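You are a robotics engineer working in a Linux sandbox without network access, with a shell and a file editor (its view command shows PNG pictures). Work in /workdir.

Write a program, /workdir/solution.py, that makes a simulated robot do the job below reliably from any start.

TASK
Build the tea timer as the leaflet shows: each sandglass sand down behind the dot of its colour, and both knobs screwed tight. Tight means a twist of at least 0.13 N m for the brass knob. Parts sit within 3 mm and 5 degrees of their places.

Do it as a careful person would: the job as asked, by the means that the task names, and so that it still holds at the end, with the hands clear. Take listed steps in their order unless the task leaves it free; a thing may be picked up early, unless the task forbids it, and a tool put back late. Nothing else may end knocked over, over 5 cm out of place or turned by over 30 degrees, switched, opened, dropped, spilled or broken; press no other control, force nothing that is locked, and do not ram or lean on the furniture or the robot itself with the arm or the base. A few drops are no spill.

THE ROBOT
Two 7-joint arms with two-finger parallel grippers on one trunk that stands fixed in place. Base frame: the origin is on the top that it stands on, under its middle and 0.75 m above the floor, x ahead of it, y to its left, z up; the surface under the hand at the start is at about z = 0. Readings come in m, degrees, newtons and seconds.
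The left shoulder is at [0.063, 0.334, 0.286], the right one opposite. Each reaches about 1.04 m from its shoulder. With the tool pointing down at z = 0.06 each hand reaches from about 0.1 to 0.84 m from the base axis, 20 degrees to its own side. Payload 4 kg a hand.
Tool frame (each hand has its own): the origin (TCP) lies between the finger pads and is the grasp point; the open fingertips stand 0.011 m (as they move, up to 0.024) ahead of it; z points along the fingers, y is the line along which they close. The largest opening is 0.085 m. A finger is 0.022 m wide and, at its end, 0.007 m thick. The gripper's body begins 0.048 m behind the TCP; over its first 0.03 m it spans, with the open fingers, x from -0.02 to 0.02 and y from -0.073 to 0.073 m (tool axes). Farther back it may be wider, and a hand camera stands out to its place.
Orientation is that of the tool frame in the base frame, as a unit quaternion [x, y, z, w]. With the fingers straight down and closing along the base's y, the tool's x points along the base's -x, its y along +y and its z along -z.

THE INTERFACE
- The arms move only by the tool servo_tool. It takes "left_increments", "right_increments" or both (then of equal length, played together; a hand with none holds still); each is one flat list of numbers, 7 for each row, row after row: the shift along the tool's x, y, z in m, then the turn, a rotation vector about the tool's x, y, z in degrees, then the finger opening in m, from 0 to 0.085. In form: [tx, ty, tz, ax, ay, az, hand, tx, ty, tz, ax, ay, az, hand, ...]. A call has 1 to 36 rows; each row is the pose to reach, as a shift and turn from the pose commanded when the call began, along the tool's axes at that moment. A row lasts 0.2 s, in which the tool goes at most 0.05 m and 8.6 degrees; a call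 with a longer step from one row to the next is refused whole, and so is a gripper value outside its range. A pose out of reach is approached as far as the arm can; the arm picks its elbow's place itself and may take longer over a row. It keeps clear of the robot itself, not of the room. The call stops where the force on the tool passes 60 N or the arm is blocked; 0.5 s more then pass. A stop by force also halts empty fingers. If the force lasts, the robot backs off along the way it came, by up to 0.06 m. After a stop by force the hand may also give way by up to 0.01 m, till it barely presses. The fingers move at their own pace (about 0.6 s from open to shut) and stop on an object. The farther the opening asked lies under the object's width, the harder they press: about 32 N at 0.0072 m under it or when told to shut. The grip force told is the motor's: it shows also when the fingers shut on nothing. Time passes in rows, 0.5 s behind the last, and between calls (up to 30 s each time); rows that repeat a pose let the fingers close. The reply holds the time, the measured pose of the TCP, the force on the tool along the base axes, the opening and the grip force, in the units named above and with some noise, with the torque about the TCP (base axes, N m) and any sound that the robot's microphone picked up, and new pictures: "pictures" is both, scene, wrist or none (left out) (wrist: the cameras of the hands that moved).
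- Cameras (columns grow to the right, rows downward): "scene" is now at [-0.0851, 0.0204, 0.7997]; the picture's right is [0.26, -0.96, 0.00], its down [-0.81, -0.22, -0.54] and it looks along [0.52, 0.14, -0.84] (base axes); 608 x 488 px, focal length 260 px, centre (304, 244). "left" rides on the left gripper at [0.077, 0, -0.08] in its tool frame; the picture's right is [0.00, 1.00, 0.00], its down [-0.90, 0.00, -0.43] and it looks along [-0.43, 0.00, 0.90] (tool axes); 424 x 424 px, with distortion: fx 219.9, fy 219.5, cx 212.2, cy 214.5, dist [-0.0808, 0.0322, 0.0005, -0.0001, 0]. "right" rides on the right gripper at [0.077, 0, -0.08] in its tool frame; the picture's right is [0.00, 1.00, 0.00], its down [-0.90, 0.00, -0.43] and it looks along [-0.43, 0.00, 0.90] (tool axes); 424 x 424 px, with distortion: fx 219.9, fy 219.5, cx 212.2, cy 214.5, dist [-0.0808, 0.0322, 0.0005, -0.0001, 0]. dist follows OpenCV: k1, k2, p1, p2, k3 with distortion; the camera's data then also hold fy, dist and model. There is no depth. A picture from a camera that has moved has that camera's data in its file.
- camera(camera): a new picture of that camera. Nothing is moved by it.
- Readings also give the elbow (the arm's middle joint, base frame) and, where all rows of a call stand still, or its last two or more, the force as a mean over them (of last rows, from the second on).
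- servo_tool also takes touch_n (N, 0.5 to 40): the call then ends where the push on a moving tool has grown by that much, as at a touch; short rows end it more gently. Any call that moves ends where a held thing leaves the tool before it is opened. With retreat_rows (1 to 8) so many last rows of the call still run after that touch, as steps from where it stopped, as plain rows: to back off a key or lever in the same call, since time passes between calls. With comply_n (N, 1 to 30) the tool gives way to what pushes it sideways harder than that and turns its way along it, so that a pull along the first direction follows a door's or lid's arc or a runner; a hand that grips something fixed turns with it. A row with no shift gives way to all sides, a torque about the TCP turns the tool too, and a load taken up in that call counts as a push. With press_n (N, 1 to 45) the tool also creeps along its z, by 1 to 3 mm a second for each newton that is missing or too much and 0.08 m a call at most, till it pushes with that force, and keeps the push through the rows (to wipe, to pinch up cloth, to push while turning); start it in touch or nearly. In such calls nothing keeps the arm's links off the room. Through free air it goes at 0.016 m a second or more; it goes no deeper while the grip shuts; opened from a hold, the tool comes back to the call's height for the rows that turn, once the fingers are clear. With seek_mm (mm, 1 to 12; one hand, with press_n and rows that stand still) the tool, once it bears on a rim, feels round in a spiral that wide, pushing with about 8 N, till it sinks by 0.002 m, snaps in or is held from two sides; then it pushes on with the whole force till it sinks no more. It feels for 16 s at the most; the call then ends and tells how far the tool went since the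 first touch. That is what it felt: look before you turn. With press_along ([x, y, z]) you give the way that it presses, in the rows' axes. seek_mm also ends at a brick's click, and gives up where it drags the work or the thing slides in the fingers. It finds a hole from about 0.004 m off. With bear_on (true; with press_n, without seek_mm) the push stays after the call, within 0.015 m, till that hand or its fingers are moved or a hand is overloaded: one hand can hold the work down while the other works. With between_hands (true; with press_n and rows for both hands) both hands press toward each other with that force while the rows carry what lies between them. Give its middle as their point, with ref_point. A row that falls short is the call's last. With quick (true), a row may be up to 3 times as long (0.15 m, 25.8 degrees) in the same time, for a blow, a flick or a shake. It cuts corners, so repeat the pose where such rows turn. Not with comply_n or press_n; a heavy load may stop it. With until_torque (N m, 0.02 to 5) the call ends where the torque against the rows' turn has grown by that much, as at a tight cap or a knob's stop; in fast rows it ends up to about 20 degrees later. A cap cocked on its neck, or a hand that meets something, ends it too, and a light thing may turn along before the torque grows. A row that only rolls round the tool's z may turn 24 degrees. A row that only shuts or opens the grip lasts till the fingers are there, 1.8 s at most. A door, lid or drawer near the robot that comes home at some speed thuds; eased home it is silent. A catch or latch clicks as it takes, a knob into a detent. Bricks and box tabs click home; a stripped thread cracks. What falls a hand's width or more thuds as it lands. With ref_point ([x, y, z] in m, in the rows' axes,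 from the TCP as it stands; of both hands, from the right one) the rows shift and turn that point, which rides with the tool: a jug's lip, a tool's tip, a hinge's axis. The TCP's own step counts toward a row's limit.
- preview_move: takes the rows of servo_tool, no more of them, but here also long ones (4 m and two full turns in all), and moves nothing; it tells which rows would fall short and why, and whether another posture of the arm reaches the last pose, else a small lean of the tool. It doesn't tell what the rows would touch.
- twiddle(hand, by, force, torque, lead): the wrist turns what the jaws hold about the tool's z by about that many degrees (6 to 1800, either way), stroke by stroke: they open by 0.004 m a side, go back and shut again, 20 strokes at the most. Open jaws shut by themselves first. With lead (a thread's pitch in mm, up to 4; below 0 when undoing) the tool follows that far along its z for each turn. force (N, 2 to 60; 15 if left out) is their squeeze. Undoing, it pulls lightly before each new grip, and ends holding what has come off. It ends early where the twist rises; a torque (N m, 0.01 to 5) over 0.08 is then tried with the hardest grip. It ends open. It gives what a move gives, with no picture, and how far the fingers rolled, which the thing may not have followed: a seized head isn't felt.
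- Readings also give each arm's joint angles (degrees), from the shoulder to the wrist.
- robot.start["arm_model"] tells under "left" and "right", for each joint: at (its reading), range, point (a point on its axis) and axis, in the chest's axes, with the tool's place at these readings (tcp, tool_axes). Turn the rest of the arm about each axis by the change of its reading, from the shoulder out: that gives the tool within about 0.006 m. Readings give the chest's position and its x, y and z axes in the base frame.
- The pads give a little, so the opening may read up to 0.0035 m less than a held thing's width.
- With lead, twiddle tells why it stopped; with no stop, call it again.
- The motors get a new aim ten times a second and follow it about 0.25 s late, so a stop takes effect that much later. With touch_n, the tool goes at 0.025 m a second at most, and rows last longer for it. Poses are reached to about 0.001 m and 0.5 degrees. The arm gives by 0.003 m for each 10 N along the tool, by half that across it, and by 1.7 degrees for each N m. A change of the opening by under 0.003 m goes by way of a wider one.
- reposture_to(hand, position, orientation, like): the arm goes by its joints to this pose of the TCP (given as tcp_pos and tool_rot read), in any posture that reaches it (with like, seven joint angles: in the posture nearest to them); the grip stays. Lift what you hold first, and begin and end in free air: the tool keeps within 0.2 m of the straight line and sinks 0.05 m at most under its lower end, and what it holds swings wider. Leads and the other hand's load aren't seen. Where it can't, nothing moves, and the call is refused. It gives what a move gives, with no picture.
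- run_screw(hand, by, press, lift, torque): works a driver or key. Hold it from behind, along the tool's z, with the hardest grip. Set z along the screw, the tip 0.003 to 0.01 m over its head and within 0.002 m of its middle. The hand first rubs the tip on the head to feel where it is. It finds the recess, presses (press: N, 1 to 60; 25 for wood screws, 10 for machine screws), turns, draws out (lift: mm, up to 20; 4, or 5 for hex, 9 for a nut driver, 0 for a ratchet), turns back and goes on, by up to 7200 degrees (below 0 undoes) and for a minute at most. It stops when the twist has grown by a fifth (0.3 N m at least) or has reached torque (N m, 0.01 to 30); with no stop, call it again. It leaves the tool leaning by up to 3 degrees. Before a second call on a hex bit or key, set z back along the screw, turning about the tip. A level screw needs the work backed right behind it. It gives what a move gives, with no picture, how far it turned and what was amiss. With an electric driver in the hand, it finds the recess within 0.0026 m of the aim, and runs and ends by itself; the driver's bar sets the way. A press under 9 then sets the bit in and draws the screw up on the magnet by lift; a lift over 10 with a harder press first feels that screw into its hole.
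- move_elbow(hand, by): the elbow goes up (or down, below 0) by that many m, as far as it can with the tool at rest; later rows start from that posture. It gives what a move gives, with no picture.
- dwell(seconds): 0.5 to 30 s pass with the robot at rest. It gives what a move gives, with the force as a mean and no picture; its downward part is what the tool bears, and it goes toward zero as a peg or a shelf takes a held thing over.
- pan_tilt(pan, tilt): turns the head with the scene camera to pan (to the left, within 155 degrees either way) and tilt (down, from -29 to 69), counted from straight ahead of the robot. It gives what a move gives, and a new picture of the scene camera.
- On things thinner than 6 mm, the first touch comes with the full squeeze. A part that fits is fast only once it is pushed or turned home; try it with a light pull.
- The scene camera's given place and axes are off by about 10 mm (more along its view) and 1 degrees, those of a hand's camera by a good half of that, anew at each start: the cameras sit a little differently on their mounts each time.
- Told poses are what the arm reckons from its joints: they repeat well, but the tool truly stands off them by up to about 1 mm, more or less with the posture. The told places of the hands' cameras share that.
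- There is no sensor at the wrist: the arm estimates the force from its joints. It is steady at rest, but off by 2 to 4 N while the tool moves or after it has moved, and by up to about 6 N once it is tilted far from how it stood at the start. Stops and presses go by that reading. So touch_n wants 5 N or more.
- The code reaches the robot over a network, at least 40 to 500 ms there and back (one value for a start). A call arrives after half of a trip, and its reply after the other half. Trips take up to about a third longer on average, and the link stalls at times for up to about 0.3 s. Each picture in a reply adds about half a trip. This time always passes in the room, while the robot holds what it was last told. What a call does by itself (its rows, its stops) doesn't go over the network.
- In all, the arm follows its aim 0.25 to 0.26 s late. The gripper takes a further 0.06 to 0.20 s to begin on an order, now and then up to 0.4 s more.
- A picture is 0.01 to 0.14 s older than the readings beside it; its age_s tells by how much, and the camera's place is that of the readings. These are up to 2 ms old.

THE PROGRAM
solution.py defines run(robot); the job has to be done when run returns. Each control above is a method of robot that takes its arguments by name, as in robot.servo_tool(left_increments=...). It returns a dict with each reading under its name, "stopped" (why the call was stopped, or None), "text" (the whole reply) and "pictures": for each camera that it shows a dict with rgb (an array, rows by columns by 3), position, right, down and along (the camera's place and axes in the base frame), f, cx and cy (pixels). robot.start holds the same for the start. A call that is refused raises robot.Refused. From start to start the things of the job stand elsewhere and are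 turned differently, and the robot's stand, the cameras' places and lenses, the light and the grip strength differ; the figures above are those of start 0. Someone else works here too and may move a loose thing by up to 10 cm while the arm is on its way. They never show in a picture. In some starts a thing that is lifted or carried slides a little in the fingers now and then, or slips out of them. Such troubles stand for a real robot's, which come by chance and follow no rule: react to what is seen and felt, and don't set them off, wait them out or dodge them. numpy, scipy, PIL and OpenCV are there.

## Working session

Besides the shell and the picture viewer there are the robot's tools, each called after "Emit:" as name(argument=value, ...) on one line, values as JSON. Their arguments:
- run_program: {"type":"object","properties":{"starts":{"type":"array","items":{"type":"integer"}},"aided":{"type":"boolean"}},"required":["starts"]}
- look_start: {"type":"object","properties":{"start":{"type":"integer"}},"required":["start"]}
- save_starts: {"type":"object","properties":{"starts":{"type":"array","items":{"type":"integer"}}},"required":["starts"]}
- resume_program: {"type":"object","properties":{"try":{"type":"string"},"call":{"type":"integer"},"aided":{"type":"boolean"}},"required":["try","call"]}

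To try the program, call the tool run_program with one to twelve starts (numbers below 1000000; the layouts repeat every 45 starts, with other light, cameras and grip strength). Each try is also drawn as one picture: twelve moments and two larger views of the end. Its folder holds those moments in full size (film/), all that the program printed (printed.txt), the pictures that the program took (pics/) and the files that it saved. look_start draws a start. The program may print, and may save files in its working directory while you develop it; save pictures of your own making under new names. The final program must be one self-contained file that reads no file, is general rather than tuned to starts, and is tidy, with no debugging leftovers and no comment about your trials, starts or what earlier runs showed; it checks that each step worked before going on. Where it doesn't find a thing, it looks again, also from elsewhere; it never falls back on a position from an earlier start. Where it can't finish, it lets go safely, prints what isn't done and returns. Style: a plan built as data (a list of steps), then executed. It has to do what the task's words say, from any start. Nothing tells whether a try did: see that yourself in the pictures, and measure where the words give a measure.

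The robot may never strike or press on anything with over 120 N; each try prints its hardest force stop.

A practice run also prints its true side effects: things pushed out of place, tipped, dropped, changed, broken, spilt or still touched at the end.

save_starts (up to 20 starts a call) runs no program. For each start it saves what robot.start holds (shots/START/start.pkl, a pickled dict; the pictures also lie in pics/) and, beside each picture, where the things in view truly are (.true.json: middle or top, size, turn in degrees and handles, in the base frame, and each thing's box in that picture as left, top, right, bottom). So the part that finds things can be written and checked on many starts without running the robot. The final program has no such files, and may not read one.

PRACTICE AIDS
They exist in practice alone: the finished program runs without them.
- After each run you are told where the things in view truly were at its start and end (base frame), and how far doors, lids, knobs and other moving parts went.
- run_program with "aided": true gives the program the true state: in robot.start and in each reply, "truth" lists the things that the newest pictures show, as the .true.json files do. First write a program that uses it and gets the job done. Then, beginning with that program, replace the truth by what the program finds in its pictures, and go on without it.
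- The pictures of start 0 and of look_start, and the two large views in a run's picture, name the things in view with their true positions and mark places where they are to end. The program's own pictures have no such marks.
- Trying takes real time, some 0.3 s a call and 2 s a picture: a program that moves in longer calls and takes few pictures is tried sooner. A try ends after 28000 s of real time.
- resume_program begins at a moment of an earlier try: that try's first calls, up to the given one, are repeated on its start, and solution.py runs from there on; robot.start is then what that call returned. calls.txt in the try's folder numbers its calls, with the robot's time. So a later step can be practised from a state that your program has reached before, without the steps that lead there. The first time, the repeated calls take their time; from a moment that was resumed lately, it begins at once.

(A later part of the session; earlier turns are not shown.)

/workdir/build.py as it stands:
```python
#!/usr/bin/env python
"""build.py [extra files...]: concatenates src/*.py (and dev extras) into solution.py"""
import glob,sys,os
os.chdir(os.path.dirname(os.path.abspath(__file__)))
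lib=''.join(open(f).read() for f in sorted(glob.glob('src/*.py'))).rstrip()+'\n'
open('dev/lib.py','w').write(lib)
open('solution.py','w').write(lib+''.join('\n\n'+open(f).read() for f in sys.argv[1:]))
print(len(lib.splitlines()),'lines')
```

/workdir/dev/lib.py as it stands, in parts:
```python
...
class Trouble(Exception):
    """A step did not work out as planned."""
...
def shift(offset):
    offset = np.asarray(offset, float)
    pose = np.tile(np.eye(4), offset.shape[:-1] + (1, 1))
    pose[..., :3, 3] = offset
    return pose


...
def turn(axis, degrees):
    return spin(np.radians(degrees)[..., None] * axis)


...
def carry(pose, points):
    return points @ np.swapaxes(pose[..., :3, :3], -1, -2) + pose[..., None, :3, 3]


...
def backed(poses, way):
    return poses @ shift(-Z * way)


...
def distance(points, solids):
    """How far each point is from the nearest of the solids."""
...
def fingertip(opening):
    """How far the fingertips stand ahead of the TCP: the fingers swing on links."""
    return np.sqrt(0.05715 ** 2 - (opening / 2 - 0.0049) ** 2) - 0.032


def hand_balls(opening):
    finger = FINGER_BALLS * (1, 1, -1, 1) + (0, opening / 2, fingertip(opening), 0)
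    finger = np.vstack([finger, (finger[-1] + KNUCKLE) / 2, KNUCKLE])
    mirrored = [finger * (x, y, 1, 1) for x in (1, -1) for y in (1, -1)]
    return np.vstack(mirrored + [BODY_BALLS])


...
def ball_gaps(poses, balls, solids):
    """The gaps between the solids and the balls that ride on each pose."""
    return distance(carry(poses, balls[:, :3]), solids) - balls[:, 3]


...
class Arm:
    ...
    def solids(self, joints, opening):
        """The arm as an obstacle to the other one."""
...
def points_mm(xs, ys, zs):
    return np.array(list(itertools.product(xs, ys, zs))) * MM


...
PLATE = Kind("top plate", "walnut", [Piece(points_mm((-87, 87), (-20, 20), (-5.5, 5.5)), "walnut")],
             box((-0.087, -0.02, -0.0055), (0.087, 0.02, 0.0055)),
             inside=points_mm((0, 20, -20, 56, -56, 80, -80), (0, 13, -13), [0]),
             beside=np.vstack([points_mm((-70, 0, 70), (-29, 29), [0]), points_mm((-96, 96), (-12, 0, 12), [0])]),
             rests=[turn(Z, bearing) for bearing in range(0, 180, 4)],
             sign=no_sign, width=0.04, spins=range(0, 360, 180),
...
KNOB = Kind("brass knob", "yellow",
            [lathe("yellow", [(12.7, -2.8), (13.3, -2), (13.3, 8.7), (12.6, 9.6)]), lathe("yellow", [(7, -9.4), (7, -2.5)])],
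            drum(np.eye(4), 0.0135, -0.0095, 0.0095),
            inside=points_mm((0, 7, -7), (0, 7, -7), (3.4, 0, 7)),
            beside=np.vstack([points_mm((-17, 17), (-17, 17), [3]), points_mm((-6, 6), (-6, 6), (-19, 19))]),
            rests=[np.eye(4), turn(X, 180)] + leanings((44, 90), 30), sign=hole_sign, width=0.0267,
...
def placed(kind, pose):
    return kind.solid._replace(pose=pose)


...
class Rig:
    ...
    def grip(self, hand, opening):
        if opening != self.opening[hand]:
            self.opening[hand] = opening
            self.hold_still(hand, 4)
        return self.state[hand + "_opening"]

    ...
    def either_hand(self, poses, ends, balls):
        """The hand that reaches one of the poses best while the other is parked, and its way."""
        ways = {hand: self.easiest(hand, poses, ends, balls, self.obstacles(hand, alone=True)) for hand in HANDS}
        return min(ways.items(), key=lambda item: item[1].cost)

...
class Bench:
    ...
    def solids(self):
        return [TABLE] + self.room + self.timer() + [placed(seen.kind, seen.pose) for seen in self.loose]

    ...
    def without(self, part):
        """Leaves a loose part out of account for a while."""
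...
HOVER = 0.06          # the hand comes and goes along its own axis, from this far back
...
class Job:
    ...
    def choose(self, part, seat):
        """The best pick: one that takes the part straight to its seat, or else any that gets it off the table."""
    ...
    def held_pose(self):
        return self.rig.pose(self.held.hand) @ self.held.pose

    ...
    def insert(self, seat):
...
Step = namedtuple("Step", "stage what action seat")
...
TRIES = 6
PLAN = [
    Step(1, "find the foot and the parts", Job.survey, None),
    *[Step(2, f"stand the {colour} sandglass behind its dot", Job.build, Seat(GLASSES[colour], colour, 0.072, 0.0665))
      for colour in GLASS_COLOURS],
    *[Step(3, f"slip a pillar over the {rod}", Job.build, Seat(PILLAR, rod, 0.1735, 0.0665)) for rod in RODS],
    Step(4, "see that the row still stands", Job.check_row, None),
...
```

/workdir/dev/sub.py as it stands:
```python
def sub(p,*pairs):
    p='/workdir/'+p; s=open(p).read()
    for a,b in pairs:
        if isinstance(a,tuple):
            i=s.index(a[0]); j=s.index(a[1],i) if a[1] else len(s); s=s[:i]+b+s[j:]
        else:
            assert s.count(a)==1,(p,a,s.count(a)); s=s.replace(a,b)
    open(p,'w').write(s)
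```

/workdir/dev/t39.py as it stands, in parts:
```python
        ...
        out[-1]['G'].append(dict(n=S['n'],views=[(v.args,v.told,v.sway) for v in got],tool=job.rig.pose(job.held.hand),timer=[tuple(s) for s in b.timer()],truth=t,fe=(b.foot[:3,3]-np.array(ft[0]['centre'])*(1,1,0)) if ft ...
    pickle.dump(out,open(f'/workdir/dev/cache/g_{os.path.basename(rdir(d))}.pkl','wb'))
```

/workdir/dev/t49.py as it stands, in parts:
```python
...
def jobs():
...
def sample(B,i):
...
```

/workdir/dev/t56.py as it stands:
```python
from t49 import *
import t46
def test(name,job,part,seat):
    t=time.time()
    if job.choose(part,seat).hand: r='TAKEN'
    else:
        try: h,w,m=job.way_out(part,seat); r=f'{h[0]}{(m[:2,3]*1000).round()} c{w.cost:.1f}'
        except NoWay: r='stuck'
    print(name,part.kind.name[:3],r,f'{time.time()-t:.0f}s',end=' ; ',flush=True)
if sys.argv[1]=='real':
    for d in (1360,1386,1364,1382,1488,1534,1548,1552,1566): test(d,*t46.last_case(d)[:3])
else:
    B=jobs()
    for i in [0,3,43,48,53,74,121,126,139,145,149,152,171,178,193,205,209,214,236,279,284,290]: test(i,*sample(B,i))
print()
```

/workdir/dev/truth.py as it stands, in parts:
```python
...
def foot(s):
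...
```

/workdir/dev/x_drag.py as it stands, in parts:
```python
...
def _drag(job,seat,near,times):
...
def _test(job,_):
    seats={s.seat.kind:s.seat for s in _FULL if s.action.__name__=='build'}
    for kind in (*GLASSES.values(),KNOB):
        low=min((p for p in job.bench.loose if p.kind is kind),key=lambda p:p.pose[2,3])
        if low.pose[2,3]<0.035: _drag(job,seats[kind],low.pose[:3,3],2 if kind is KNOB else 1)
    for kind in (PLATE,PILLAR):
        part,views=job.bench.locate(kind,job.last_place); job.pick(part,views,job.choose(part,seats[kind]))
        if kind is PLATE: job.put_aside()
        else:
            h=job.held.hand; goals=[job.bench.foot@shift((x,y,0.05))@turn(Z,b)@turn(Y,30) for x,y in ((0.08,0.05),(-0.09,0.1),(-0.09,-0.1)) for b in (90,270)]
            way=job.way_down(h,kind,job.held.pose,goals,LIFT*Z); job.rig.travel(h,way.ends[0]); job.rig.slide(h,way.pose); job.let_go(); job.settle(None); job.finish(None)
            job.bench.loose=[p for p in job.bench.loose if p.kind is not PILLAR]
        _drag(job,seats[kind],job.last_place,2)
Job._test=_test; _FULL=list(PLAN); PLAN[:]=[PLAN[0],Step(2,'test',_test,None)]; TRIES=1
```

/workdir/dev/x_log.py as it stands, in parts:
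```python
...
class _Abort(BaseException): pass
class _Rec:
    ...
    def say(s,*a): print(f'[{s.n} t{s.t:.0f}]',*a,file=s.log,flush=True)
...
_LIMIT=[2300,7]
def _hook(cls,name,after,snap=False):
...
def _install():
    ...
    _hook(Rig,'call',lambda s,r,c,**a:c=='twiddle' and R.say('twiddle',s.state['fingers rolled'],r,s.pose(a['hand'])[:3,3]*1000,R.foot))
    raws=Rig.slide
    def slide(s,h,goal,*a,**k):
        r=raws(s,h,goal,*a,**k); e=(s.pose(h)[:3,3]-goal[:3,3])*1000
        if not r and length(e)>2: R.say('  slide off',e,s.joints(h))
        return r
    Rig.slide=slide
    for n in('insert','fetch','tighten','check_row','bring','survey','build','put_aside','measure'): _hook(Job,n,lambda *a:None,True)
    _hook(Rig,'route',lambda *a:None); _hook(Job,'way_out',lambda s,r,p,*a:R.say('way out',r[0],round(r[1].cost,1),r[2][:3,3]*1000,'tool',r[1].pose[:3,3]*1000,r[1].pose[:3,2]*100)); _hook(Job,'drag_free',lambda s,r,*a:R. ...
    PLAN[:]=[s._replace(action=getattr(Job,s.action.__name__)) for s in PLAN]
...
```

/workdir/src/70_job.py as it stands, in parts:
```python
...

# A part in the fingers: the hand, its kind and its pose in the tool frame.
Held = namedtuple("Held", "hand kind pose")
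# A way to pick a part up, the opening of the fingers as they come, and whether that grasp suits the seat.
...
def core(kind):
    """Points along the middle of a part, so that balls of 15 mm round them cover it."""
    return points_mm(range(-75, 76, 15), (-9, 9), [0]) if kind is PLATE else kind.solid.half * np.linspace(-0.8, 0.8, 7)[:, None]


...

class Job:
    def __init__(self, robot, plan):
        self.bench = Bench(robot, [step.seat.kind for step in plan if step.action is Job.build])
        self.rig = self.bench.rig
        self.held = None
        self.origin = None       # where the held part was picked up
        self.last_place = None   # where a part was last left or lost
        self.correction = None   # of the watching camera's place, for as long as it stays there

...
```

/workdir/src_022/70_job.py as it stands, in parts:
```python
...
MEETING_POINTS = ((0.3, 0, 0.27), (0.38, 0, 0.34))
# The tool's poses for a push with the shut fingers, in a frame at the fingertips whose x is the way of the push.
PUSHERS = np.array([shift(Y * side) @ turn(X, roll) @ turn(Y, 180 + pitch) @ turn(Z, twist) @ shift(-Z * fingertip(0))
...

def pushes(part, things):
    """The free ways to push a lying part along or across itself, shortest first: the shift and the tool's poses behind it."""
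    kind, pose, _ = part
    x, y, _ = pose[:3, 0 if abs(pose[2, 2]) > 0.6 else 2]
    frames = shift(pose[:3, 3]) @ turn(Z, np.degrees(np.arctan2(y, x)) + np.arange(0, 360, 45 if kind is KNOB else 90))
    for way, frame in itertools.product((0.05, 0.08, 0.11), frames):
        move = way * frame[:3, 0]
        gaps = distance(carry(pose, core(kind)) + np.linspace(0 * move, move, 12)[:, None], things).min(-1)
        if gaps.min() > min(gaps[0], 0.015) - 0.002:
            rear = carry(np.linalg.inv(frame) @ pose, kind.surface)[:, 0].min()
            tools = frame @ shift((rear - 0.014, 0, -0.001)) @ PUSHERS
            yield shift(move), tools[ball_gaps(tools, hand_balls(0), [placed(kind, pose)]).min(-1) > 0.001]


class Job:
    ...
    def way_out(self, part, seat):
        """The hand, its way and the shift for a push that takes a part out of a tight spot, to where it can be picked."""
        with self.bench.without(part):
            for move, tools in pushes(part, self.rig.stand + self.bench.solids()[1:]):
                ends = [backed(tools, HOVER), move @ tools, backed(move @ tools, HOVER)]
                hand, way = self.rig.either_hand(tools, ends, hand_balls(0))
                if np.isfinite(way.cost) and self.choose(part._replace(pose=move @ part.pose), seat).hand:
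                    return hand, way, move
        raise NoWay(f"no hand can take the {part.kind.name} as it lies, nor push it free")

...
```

```bash
cd /workdir && python - <<'EOF'
import sys; sys.path.insert(0,'dev')
from sub import sub
sub('dev/x_drag.py',("        _drag(job,seats[kind],job.last_place,2)\nJob._test=_test; _FULL=list(PLAN); PLAN[:]=[PLAN[0],Step(2,'test',_test,None)]; TRIES=1",
"        _drag(job,seats[kind],job.last_place,2)\n    raise _Abort()\nJob._test=_test; _FULL=list(PLAN); PLAN.insert(1,Step(1,'test',_test,None)); TRIES=1"))
EOF
python build.py dev/x_log.py dev/x_drag.py
```

```text
1736 lines
```

Emit:
run_program(starts=[1576,1597], aided=true)

```text
start 1576: the program ran to its end; ended at 704 s after 296 calls; force stops 0; side effects: none; picture: runs/024_start1576/film.png
truly, at the start (base frame, m): red sandglass middle [0.173, 0.349, 0.017], turned -108.0 degrees; green sandglass middle [0.284, 0.278, 0.056], turned 109.0 degrees; yellow sandglass middle [0.334, 0.317, 0.057], turned -79.0 degrees; turned pillar middle [0.358, -0.15, 0.05], turned -92.0 degrees; turned pillar middle [0.356, -0.235, 0.05], turned -92.0 degrees; walnut top plate middle [0.239, -0.191, 0.022], turned -92.0 degrees; brass knob middle [0.375, -0.082, 0.01], turned 81.0 degrees; brass knob middle [0.296, -0.215, 0.018], turned 74.0 degrees; kettle lid middle [0.506, -0.122, 0.207], turned to 80.0 degrees (shut 0.0, open 80.0); kettle lid button middle [0.502, -0.145, 0.148], slid to -0.0 (shut 0.0, open 0.003); earbud case lid middle [0.432, 0.496, 0.02], turned to -0.0 degrees (shut 0.0, open 100.0); lipstick middle [0.475, 0.503, 0.006], turned -74.0 degrees; bottle cap middle [0.7, 0.523, 0.174], turned -52.0 degrees; mobile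 phone middle [0.313, 0.429, 0.005], turned -84.0 degrees; kettle base middle [0.562, 0.505, 0.015], turned -90.0 degrees; electric kettle middle [0.511, -0.09, 0.074], turned -99.0 degrees
truly, at the end (base frame, m): red sandglass middle [0.172, 0.349, 0.017], turned -107.0 degrees; green sandglass middle [0.283, 0.278, 0.056], turned 108.0 degrees; yellow sandglass middle [0.334, 0.317, 0.057], turned -79.0 degrees; turned pillar middle [0.394, 0.065, 0.009], turned -180.0 degrees; turned pillar middle [0.356, -0.235, 0.05], turned -92.0 degrees; walnut top plate middle [0.197, 0.094, 0.006], turned -91.0 degrees; brass knob middle [0.361, -0.081, 0.012], turned 72.0 degrees; brass knob middle [0.296, -0.215, 0.018], turned 74.0 degrees; slate timer foot middle [0.295, 0.05, 0.065], turned -90.0 degrees; stoneware cup middle [0.469, 0.037, 0.035], turned 111.0 degrees; stoneware cup middle [0.469, 0.125, 0.035], turned 44.0 degrees; electric kettle middle [0.511, -0.09, 0.074], turned -99.0 degrees; stoneware cup middle [0.568, 0.037, 0.035], turned -23.0 degrees; kettle lid middle [0.506, -0.122, 0.207], turned to 80.0 degrees (shut 0.0, open 80.0); stoneware cup middle [0.577, 0.129, 0.035], turned -90.0 degrees; sandglass board middle [0.287, 0.273, 0.008], turned -79.0 degrees
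truly, parts that move: kettle lid turns from 0 (shut) to 80 (open) degrees: 80 at the start, 80 to 80 on the way, 80 at the end; kettle lid button slides from 0 (shut) to 3 (open) mm: -0 at the start, -0 to -0 on the way, -0 at the end; earbud case lid turns from 0 (shut) to 100 (open) degrees: -0 at the start, -0 to -0 on the way, -0 at the end; kettle switch turns from 0 (shut) to 14 (open) degrees: 0 at the start, 0 to 0 on the way, 0 at the end; top desk drawer slides from 0 (shut) to 360 (open) mm: 0 at the start, 0 to 0 on the way, 0 at the end
WATCHDOG
296 calls 68 pics 704 s sim 1014 s real 69 s cpu

start 1597: the program ran to its end; ended at 602 s after 229 calls; force stops 0; side effects: none; picture: runs/024_start1597/film.png
truly, at the start (base frame, m): red sandglass middle [0.168, 0.326, 0.012], turned -134.0 degrees; green sandglass middle [0.166, 0.202, 0.02], turned 65.0 degrees; yellow sandglass middle [0.298, 0.24, 0.057], turned -91.0 degrees; turned pillar middle [0.307, -0.18, 0.05], turned -90.0 degrees; turned pillar middle [0.307, -0.265, 0.05], turned -90.0 degrees; walnut top plate middle [0.189, -0.226, 0.022], turned -90.0 degrees; brass knob middle [0.235, -0.152, 0.018], turned -88.0 degrees; brass knob middle [0.252, -0.317, 0.01], turned -14.0 degrees; kettle lid middle [0.456, -0.172, 0.207], turned to 80.0 degrees (shut 0.0, open 80.0); kettle lid button middle [0.452, -0.195, 0.148], slid to -0.0 (shut 0.0, open 0.003); electric kettle middle [0.461, -0.14, 0.074], turned -99.0 degrees; kettle switch middle [0.451, -0.201, 0.016], turned to 0.0 degrees (shut 0.0, open 14.0); stoneware cup middle [0.419, -0.013, 0.035], turned 111.0 degrees; stoneware cup middle [0.518, -0.013, 0.035], turned -23.0 degrees; tea timer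 leaflet middle [0.635, 0.158, 0.147], turned -90.0 degrees; stoneware cup middle [0.419, 0.075, 0.035], turned 44.0 degrees
truly, at the end (base frame, m): red sandglass middle [0.186, 0.319, 0.012], turned -131.0 degrees; green sandglass middle [0.167, 0.202, 0.02], turned 65.0 degrees; yellow sandglass middle [0.299, 0.24, 0.057], turned -91.0 degrees; turned pillar middle [0.307, -0.18, 0.05], turned -90.0 degrees; turned pillar middle [0.307, -0.265, 0.05], turned -90.0 degrees; walnut top plate middle [0.194, -0.226, 0.022], turned -89.0 degrees; brass knob middle [0.235, -0.152, 0.018], turned -88.0 degrees; brass knob middle [0.251, -0.317, 0.01], turned -14.0 degrees
truly, parts that move: kettle lid turns from 0 (shut) to 80 (open) degrees: 80 at the start, 80 to 80 on the way, 80 at the end; kettle lid button slides from 0 (shut) to 3 (open) mm: -0 at the start, -0 to -0 on the way, -0 at the end; kettle switch turns from 0 (shut) to 14 (open) degrees: 0 at the start, 0 to 0 on the way, 0 at the end; earbud case lid turns from 0 (shut) to 100 (open) degrees: -0 at the start, -0 to -0 on the way, -0 at the end
Try 1 to test: the top plate slipped out of the fingers.
Not done: test; stand the green sandglass behind its dot; stand the yellow sandglass behind its dot; stand the red sandglass behind its dot; slip a pillar over the left rod; slip a pillar over the right rod; lay the top plate on; set a knob on the left rod; set a knob on the right rod; screw the knob on the left rod tight; screw the knob on the right rod tight.
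229 calls 52 pics 602 s sim 830 s real 54 s cpu
```

```bash
cd /workdir && for s in 1576 1597; do echo "== $s"; grep -E "AT |way out|dragged|touch_n': (6|12)|RAISE|slide \{\}" runs/024_start$s/log.txt | cut -c1-170; done
```

```text
== 1576
[64 t147] AT red sandglass [172.4 349.4  16.1] [([0.173, 0.349, 0.017], None, 96)]
[64 t147] way out right 0.6 [ 38.9 -31.5   0. ] tool [198.7 328.1  61.8] [-20.1  16.3 -96.6]
[71 t171]    slide {'touch_n': 6} True [199.5 328.1  58.5] F [-0.5  0.   0.9]
[72 t171]    slide {} False [199.2 328.2  58.4] F [-0.2 -0.7  4.2]
[73 t175]    slide {'touch_n': 12} False [237.2 296.4  56. ] F [-1.1  1.3 -1.2]
[74 t177]    slide {} False [250.1 286.4 114.4] F [-2.5  0.8  0.9]
[75 t179] dragged to [210.9 317.7  16.1]
[93 t219] AT red sandglass [172.4 348.7  16.1] [([0.172, 0.349, 0.017], None, 97)]
[104 t244] AT brass knob [374.4 -81.2   9.2] [([0.375, -0.082, 0.01], None, 0), ([0.296, -0.215, 0.018], None, 0)]
[104 t244] way out left 1.8 [-42.7  26.1   0. ] tool [375.3 -77.3  48.7] [ 26.5  24.4 -93.3]
[111 t267]    slide {'touch_n': 6} True [375.4 -77.6  45.3] F [-1.   1.4  0.5]
[112 t268]    slide {} False [375.5 -77.7  45.3] F [-1.8  2.   3.6]
[113 t272]    slide {'touch_n': 12} False [334.3 -52.3  43.3] F [ 2.7 -1.2 -0.8]
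[114 t274]    slide {} False [316.5 -66.1  98.7] F [-1.2  0.2 -0.5]
[115 t276] dragged to [333.4 -56.2   9.2]
[134 t318] AT brass knob [362.7 -74.8  11.7] [([0.363, -0.075, 0.012], None, 45), ([0.296, -0.215, 0.018], None, 0)]
[134 t318] way out left 0.7 [-67.6 -42.8   0. ] tool [363.5 -74.7  55.1] [ 25.9   1.1 -96.6]
[141 t341]    slide {'touch_n': 6} True [364.  -75.   51.9] F [-0.8  0.1 -1.2]
[142 t342]    slide {} False [365.  -75.3  52. ] F [-0.5  0.   2.8]
[143 t347]    slide {'touch_n': 12} False [ 296.9 -117.8   49.5] F [-0.4  0.7  0.2]
[144 t349]    slide {} False [ 281.  -118.1  108.4] F [-0.8 -0.1 -1. ]
[145 t351] dragged to [ 296.1 -117.8   11.7]
[166 t403] AT brass knob [361.2 -80.5  11.3] [([0.361, -0.081, 0.012], None, 45), ([0.296, -0.215, 0.018], None, 0)]
[205 t483] AT top plate [208.    1.4   4.8] [([0.209, 0.001, 0.006], None, 0)]
[205 t483] way out right 0.2 [-0.3 80.   0. ] tool [207.7  74.2  39.5] [  0.1 -25.9 -96.6]
[210 t498]    slide {'touch_n': 6} True [207.6  74.7  36.7] F [-1.6 -0.2 -0.5]
[211 t499]    slide {} False [207.6  74.7  36.7] F [-1.9 -1.3  3.4]
[212 t504]    slide {'touch_n': 12} False [208.3 153.7  36.8] F [-0.4 -2.8  5.9]
[213 t506]    slide {} False [207.5 169.8  92.8] F [-1.5  0.  -1.3]
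[214 t508] dragged to [208.6  80.9   4.8]
[223 t528] AT top plate [209.7  78.    5.7] [([0.209, 0.078, 0.006], None, 0)]
[223 t528] way out right 0.2 [-25.2  43.2   0. ] tool [209.3 155.   38.2] [  -0.    0. -100.]
[230 t553]    slide {'touch_n': 6} True [209.3 154.8  34.8] F [-1.1  0.   1.4]
[231 t554]    slide {} False [209.3 154.9  34.8] F [-1.  -0.9  5.1]
[232 t557]    slide {'touch_n': 12} False [183.3 198.4  32.8] F [-0.6  0.1 -0.3]
[233 t560]    slide {} False [183.9 198.   93.2] F [-1.9  0.1 -1. ]
[234 t561] dragged to [183.7 121.4   5.7]
[251 t602] AT top plate [197.7  94.4   5.5] [([0.197, 0.094, 0.006], None, 0)]
[296 t704] AT pillar [395.3  65.6   9.2] [([0.394, 0.065, 0.009], None, 90), ([0.356, -0.235, 0.05], None, 0)]
[296 t704] RAISE way_out no hand can take the pillar as it lies, nor drag it free
== 1597
[61 t163] AT green sandglass [166.9 203.7  20.4] [([0.166, 0.202, 0.02], None, 90)]
[61 t163] way out right 0.2 [ 72.7 -33.5   0. ] tool [166.9 203.7  60. ] [  -0.    0. -100.]
[68 t187]    slide {'touch_n': 6} True [167.1 204.1  55.4] F [-0.3 -0.3  2.3]
[69 t188]    slide {} False [167.  204.   55.4] F [-1.7 -1.7  4.5]
[70 t193]    slide {'touch_n': 12} False [240.  170.2  53.3] F [-1.5 -0.2 -0.3]
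[71 t196]    slide {} False [239.7 170.5 113.7] F [-0.5  0.4 -0.4]
[72 t198] dragged to [240.  170.2  20.4]
[89 t236] AT green sandglass [167.7 203.6  20.2] [([0.167, 0.202, 0.02], None, 90)]
[98 t262] AT red sandglass [167.7 327.   13.3] [([0.168, 0.326, 0.012], None, 90)]
[98 t262] way out right 0.7 [ 58.1 -55.    0. ] tool [164.8 330.   55.3] [-36.   -0.4 -93.3]
[105 t287]    slide {'touch_n': 6} True [165.  330.4  49.3] F [-0.6  0.4  0.3]
[106 t288]    slide {} False [164.8 330.7  49.3] F [0.6 0.6 2.6]
[107 t293]    slide {'touch_n': 12} False [222.6 275.   47.8] F [-0.7  2.1  0.8]
[108 t295]    slide {} False [244.4 275.5 103.4] F [0.1 0.2 0.5]
[109 t297] dragged to [225.5 272.   13.3]
[130 t344] AT red sandglass [186.2 320.4  12.4] [([0.186, 0.319, 0.012], None, 90)]
[139 t365] AT brass knob [ 252.2 -318.4    9.5] [([0.235, -0.152, 0.018], None, 0), ([0.252, -0.317, 0.01], None, 6)]
[139 t365] way out right 0.2 [79.6  8.5  0. ] tool [ 257.1 -332.2   45.2] [-56.2  55.6 -61.2]
[143 t380]    slide {'touch_n': 6} True [ 257.8 -332.6   41.3] F [1.1 0.8 2. ]
[144 t382]    slide {} False [ 257.8 -332.6   41.2] F [0.7 0.1 6.5]
[145 t386]    slide {'touch_n': 12} False [ 337.2 -323.3   39.8] F [-0.6  1.4  1.7]
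[146 t389]    slide {} False [ 371.4 -357.    76.5] F [0.8 1.5 0.8]
[147 t391] dragged to [ 332.3 -309.5    9.5]
[164 t438] AT brass knob [ 251.4 -317.8    9.3] [([0.235, -0.152, 0.018], None, 0), ([0.251, -0.317, 0.01], None, 6)]
[164 t438] way out left 0.3 [ 5.  79.8  0. ] tool [ 251.4 -317.8   45.8] [   0.   -0. -100.]
[173 t466]    slide {'touch_n': 6} True [ 251.4 -318.3   43.9] F [-0.3 -0.6  1.8]
[174 t467]    slide {} False [ 251.4 -318.4   43.9] F [-1.1  0.5  4. ]
[175 t472]    slide {'touch_n': 12} False [ 256.1 -238.7   41.2] F [-1.6 -0.6  0.4]
[176 t474]    slide {} False [ 255.9 -238.1  101.7] F [-0.1 -0.8 -0.8]
[177 t476] dragged to [ 256.1 -238.7    9.3]
[203 t537] AT brass knob [ 251.5 -318.2    8.9] [([0.235, -0.152, 0.018], None, 0), ([0.251, -0.317, 0.01], None, 6)]
[225 t593] RAISE pick the top plate slipped out of the fingers
```

```bash
cd /workdir && cp src_022/70_job.py src/70_job.py && cat > /tmp/e.py <<'EOF'
import sys; sys.path.insert(0,'/workdir/dev')
from sub import sub
sub('src/70_job.py',
(("# The tool's poses for a push","\n# A part in the fingers"),''),
(("def pushes(part, things):","class Job:"),'''def pushers():
    """The tool's poses, upright and leaning, that have the lowest edge of the shut fingers on or near the origin."""
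    leans = range(-45, 46, 15)
    for side, roll, pitch, twist in itertools.product((0, 0.007, -0.007), leans, leans, range(0, 360, 90)):
        tool = shift(Y * side) @ turn(X, roll) @ turn(Y, 180 + pitch) @ turn(Z, twist)
        yield tool @ shift(np.r_[np.sign(tool[2, :2].round(3)) * (0.011, 0.007), -fingertip(0)])


def pushes(part, things):
    """The free ways to push a lying part, shortest first: the shift, where it comes to lie, and the tool's poses behind it."""
    kind, pose, _ = part
    x, y, _ = pose[:3, 0 if abs(pose[2, 2]) > 0.6 else 2]
    frames = shift(pose[:3, 3]) @ turn(Z, np.degrees(np.arctan2(y, x)) + np.arange(0, 360, 45 if kind is KNOB else 90))
    rest = frames[0] if kind is PLATE else pose  # a plate that leans on something falls flat
    stances = list(pushers())
    for way, frame in itertools.product((0.05, 0.08, 0.11), frames):
        move = way * frame[:3, 0]
        gaps = distance(carry(pose, core(kind)) + np.linspace(0 * move, move, 12)[:, None], things).min(-1)
        if gaps.min() > min(gaps[0], 0.015) - 0.002:
            rear = carry(np.linalg.inv(frame) @ pose, kind.surface)[:, 0].min()
            tools = frame @ shift((rear - 0.014, 0, -0.002)) @ stances
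            clear = ball_gaps(tools, hand_balls(0), [placed(kind, pose)]).min(-1) > 0.001
            yield shift(move), shift(move) @ rest, tools[clear]


'''),
("for move, tools in pushes(","for move, rest, tools in pushes("),
("part._replace(pose=move @ part.pose), seat","part._replace(pose=rest), seat"))
sub('dev/x_log.py',("_hook(Job,'drag_free',lambda s,r,*a:R.say('dragged to',s.last_place*1000))","_hook(Job,'push_free',lambda s,r,*a:R.say('pushed to',s.last_place*1000))"))
EOF
python /tmp/e.py && python build.py && cd dev && (python t56.py real > /tmp/a.out 2>&1 & python t56.py s > /tmp/b.out 2>&1; wait); cat /tmp/a.out /tmp/b.out
```

```text
1735 lines
1360 pil TAKEN 1s ; 1386 yel stuck 3s ; 1364 bra l[37. 33.] c0.8 2s ; 1382 top l[12. 48.] c0.3 1s ; 1488 pil TAKEN 0s ; 1534 pil stuck 2s ; 1548 top l[  1. -50.] c2.6 3s ; 1552 top stuck 2s ; 1566 top r[-16. -47.] c1.4 3s ; 
0 yel stuck 1s ; 3 yel r[ 4. 50.] c1.1 3s ; 43 pil r[48. 14.] c1.0 3s ; 48 yel l[49.  9.] c1.4 3s ; 53 bra l[-10. -49.] c2.8 1s ; 74 bra r[ 40. -30.] c2.7 4s ; 121 pil stuck 3s ; 126 yel r[-47.  18.] c0.7 3s ; 139 pil r[ 48. -16.] c1.5 2s ; 145 pil l[-6. 50.] c0.3 2s ; 149 bra r[  6. -80.] c3.0 3s ; 152 bra stuck 1s ; 171 yel r[ -7. -50.] c2.2 2s ; 178 pil r[48. 14.] c1.5 2s ; 193 pil l[-1. 50.] c1.3 1s ; 205 pil l[ -7. -50.] c1.0 1s ; 209 bra l[-25.  43.] c0.5 1s ; 214 pil r[-44.  24.] c2.0 3s ; 236 bra l[ 20. -46.] c3.1 1s ; 279 yel l[ 30. -40.] c0.8 3s ; 284 bra stuck 1s ; 290 bra stuck 2s ; 
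```

```bash
cd /workdir && cat > /tmp/e.py <<'EOF'
import sys; sys.path.insert(0,'/workdir/dev')
from sub import sub
sub('src/70_job.py',
(("def pushers():","def pushes(part"),'''def pushers():
    """The tool's poses, upright and leaning, that have the lowest edge of the shut fingers just behind the origin."""
    leans = range(-45, 46, 15)
    for spot, roll, pitch, twist in itertools.product(points_mm((-14, -5), (0, 7, -7), [0]), leans, leans, range(0, 360, 90)):
        tool = shift(spot) @ turn(X, roll) @ turn(Y, 180 + pitch) @ turn(Z, twist)
        yield tool @ shift(np.r_[np.sign(tool[2, :2].round(3)) * (0.011, 0.007), -fingertip(0)])


'''),
("shift((rear - 0.014, 0, -0.002))","shift((rear, 0, -0.002))"),
("[placed(kind, pose)]).min(-1) > 0.001","[placed(kind, pose)]).min(-1) > 0.002"))
EOF
python /tmp/e.py && python build.py && cd dev && (python t56.py real > /tmp/a.out 2>&1 & python t56.py s > /tmp/b.out 2>&1; wait); cat /tmp/a.out /tmp/b.out
```

```text
1735 lines
1360 pil TAKEN 1s ; 1386 yel stuck 2s ; 1364 bra l[37. 33.] c0.8 2s ; 1382 top l[12. 48.] c0.3 1s ; 1488 pil TAKEN 0s ; 1534 pil stuck 2s ; 1548 top l[  1. -50.] c2.6 3s ; 1552 top stuck 2s ; 1566 top r[-16. -47.] c1.4 2s ; 
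0 yel stuck 1s ; 3 yel r[ 4. 50.] c1.1 3s ; 43 pil r[48. 14.] c1.0 3s ; 48 yel l[49.  9.] c1.4 2s ; 53 bra l[-10. -49.] c2.8 1s ; 74 bra r[ 40. -30.] c2.7 4s ; 121 pil stuck 2s ; 126 yel r[-47.  18.] c0.7 3s ; 139 pil r[ 48. -16.] c0.8 2s ; 145 pil l[-6. 50.] c0.3 2s ; 149 bra r[  6. -80.] c3.0 2s ; 152 bra stuck 1s ; 171 yel r[ -7. -50.] c2.2 2s ; 178 pil r[48. 14.] c1.4 2s ; 193 pil l[-1. 50.] c1.3 2s ; 205 pil l[ -7. -50.] c0.5 1s ; 209 bra l[-25.  43.] c0.5 1s ; 214 pil r[-44.  24.] c2.0 3s ; 236 bra l[ 20. -46.] c3.1 1s ; 279 yel l[ 30. -40.] c0.8 3s ; 284 bra stuck 1s ; 290 bra stuck 2s ; 
```

```bash
cd /workdir/dev && cat > t59.py <<'EOF'
from t49 import *
B=jobs()
for i in map(int,sys.argv[1:]):
    job,part,seat=sample(B,i); b=job.bench; rig=job.rig
    print(i,part.kind.name,(part.pose[:3,3]-b.foot[:3,3])*1000)
    with b.without(part):
        for move,rest,tools in pushes(part,rig.stand+b.solids()[1:]):
            if not job.choose(part._replace(pose=rest),seat).hand: continue
            ends=[backed(tools,HOVER),move@tools,backed(move@tools,HOVER)]
            every=np.stack([tools,*ends],1); g=ball_gaps(every,hand_balls(0),b.solids()+rig.stand).min((1,2))
            if g.max()<-0.004: continue
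            hand,way=rig.either_hand(tools,ends,hand_balls(0))
            print('  ',move[:2,3]*1000,len(tools),'gap',round(g.max()*1000,1),(g>0).sum(),hand,round(way.cost,1))
EOF
python t59.py 121 152 290
```

```text
121 pillar [62.4 37.8  9.8]
   [ 23.7 -76.4] 266 gap -2.1 0 left inf
   [  32.6 -105.1] 266 gap -3.1 0 left inf
152 brass knob [128.4 -76.6   9.8]
   [-12.1  48.5] 310 gap 3.5 2 left inf
   [-19.4  77.6] 310 gap -1.9 0 left inf
   [-26.7 106.7] 310 gap -2.9 0 left inf
290 brass knob [-153.3   38.9   10. ]
   [-22.5  44.6] 310 gap 7.6 2 left inf
   [ 36.  -71.4] 310 gap 3.9 1 left inf
   [-36.   71.4] 310 gap 5.4 1 left inf
   [-49.6  98.2] 310 gap -0.1 0 left inf
```

```bash
cd /workdir && cat > /tmp/e.py <<'EOF'
import sys; sys.path.insert(0,'/workdir/dev')
from sub import sub
sub('src/70_job.py',
(("def pushers():","def pushes(part"),'''def pushers():
    """The tool's poses, upright and leaning, whose shut fingertips stand just behind the origin and down to its level."""
    spots, leans = points_mm((-3, -9), (0, 7, -7), [0]), range(-45, 46, 15)
    for roll, pitch, twist in itertools.product(leans, leans, range(0, 360, 90)):
        tool = turn(X, roll) @ turn(Y, 180 + pitch) @ turn(Z, twist) @ shift(-Z * fingertip(0))
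        x, _, z = carry(tool, points_mm((-11, 11), (-7, 7), [0])).T
        yield from shift(spots - (x.max(), 0, z.min())) @ tool


'''))
EOF
python /tmp/e.py && python build.py && cd dev && (python t56.py real > /tmp/a.out 2>&1 & python t56.py s > /tmp/b.out 2>&1; wait); cat /tmp/a.out /tmp/b.out
```

```text
1736 lines
1360 pil TAKEN 1s ; 1386 yel stuck 1s ; 1364 bra stuck 3s ; 1382 top stuck 1s ; 1488 pil TAKEN 1s ; 1534 pil stuck 1s ; 1548 top stuck 2s ; 1552 top stuck 1s ; 1566 top stuck 1s ; 
0 yel stuck 1s ; 3 yel stuck 1s ; 43 pil stuck 2s ; 48 yel stuck 1s ; 53 bra stuck 2s ; 74 bra stuck 4s ; 121 pil stuck 1s ; 126 yel stuck 2s ; 139 pil stuck 2s ; 145 pil stuck 1s ; 149 bra stuck 1s ; 152 bra stuck 1s ; 171 yel stuck 1s ; 178 pil stuck 1s ; 193 pil stuck 1s ; 205 pil stuck 1s ; 209 bra stuck 2s ; 214 pil stuck 2s ; 236 bra stuck 1s ; 279 yel stuck 2s ; 284 bra stuck 1s ; 290 bra stuck 2s ; 
```

```bash
cd /workdir && cat > /tmp/e.py <<'EOF'
import sys; sys.path.insert(0,'/workdir/dev')
from sub import sub
sub('src/70_job.py',
(" @ turn(Z, twist) @ shift(-Z * fingertip(0))\n"," @ turn(Z, twist)\n"),
("z.min())) @ tool\n","z.min())) @ backed(tool, fingertip(0))\n"))
EOF
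python /tmp/e.py && grep -n -A2 "^def backed" src/10_geometry.py && python build.py && cd dev && (python t56.py real > /tmp/a.out 2>&1 & python t56.py s > /tmp/b.out 2>&1; wait); cat /tmp/a.out /tmp/b.out
```

```text
62:def backed(poses, way):
63-    return poses @ shift(-Z * way)
64-
1736 lines
1360 pil TAKEN 1s ; 1386 yel stuck 4s ; 1364 bra l[37. 33.] c0.3 2s ; 1382 top l[12. 48.] c3.3 1s ; 1488 pil TAKEN 0s ; 1534 pil stuck 2s ; 1548 top r[  1. -50.] c1.1 4s ; 1552 top l[-20. 108.] c2.2 3s ; 1566 top r[-16. -47.] c1.4 3s ; 
0 yel stuck 3s ; 3 yel l[ 4. 50.] c1.9 4s ; 43 pil r[48. 14.] c1.0 3s ; 48 yel l[49.  9.] c0.8 2s ; 53 bra l[-10. -49.] c0.4 1s ; 74 bra r[-49.  -8.] c1.9 2s ; 121 pil r[ 24. -76.] c1.0 3s ; 126 yel r[-47.  18.] c0.2 4s ; 139 pil r[ 48. -16.] c1.1 2s ; 145 pil l[-6. 50.] c0.3 1s ; 149 bra r[  6. -80.] c2.2 3s ; 152 bra l[-12.  49.] c2.1 1s ; 171 yel r[ -7. -50.] c0.2 2s ; 178 pil r[48. 14.] c1.2 2s ; 193 pil l[-1. 50.] c2.1 2s ; 205 pil l[ -7. -50.] c0.4 1s ; 209 bra l[-25.  43.] c0.3 2s ; 214 pil r[-44.  24.] c0.5 3s ; 236 bra r[ 20. -46.] c1.3 1s ; 279 yel l[ 30. -40.] c0.5 3s ; 284 bra stuck 2s ; 290 bra r[-23.  45.] c1.4 3s ; 
```

```bash
cd /workdir && cat > dev/x_plate.py <<'EOF'
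# practice only (after x_log): lets the plate go once, near the end of its way to the row
_LIMIT[:]=[3000,14]
_rng=np.random.default_rng(int(time.time()*1000)%100000+__import__('os').getpid()); _D=[0]
_g0=Job.gauge
def _g(s,seat):
    if seat.kind is PLATE and not _D[0]:
        _D[0]=1; r=s.rig; h=s.held.hand
        r.slide(h,shift((_rng.uniform(-0.03,0.02),_rng.uniform(-0.06,0.01),_rng.uniform(0.01,0.03)))@r.pose(h)@turn(Z,_rng.uniform(-15,15)),0.01)
        R.say('DROP',s.held_pose()[:3,3]*1000); o=r.opening[h]; r.grip(h,PLATE.width+0.005); r.grip(h,o); raise Trouble('dropped')
    return _g0(s,seat)
Job.gauge=_g
EOF
python build.py dev/x_log.py dev/x_plate.py && rm -rf src_025 && cp -r src src_025 && cd dev && sed -n 1,60p kinsim.py | grep -n "choose\|fetch\|pick" 
```

```text
1736 lines
3:import sys,pickle,truth,time
9:        s.start=pickle.load(open(f'/workdir/shots/{n%100}/start.pkl','rb')); s.st=dict(s.start); s.arms={h:Arm(h,s.start) for h in HANDS}; s.calls=0; s.foot=shift(truth.foot(n%100))
```

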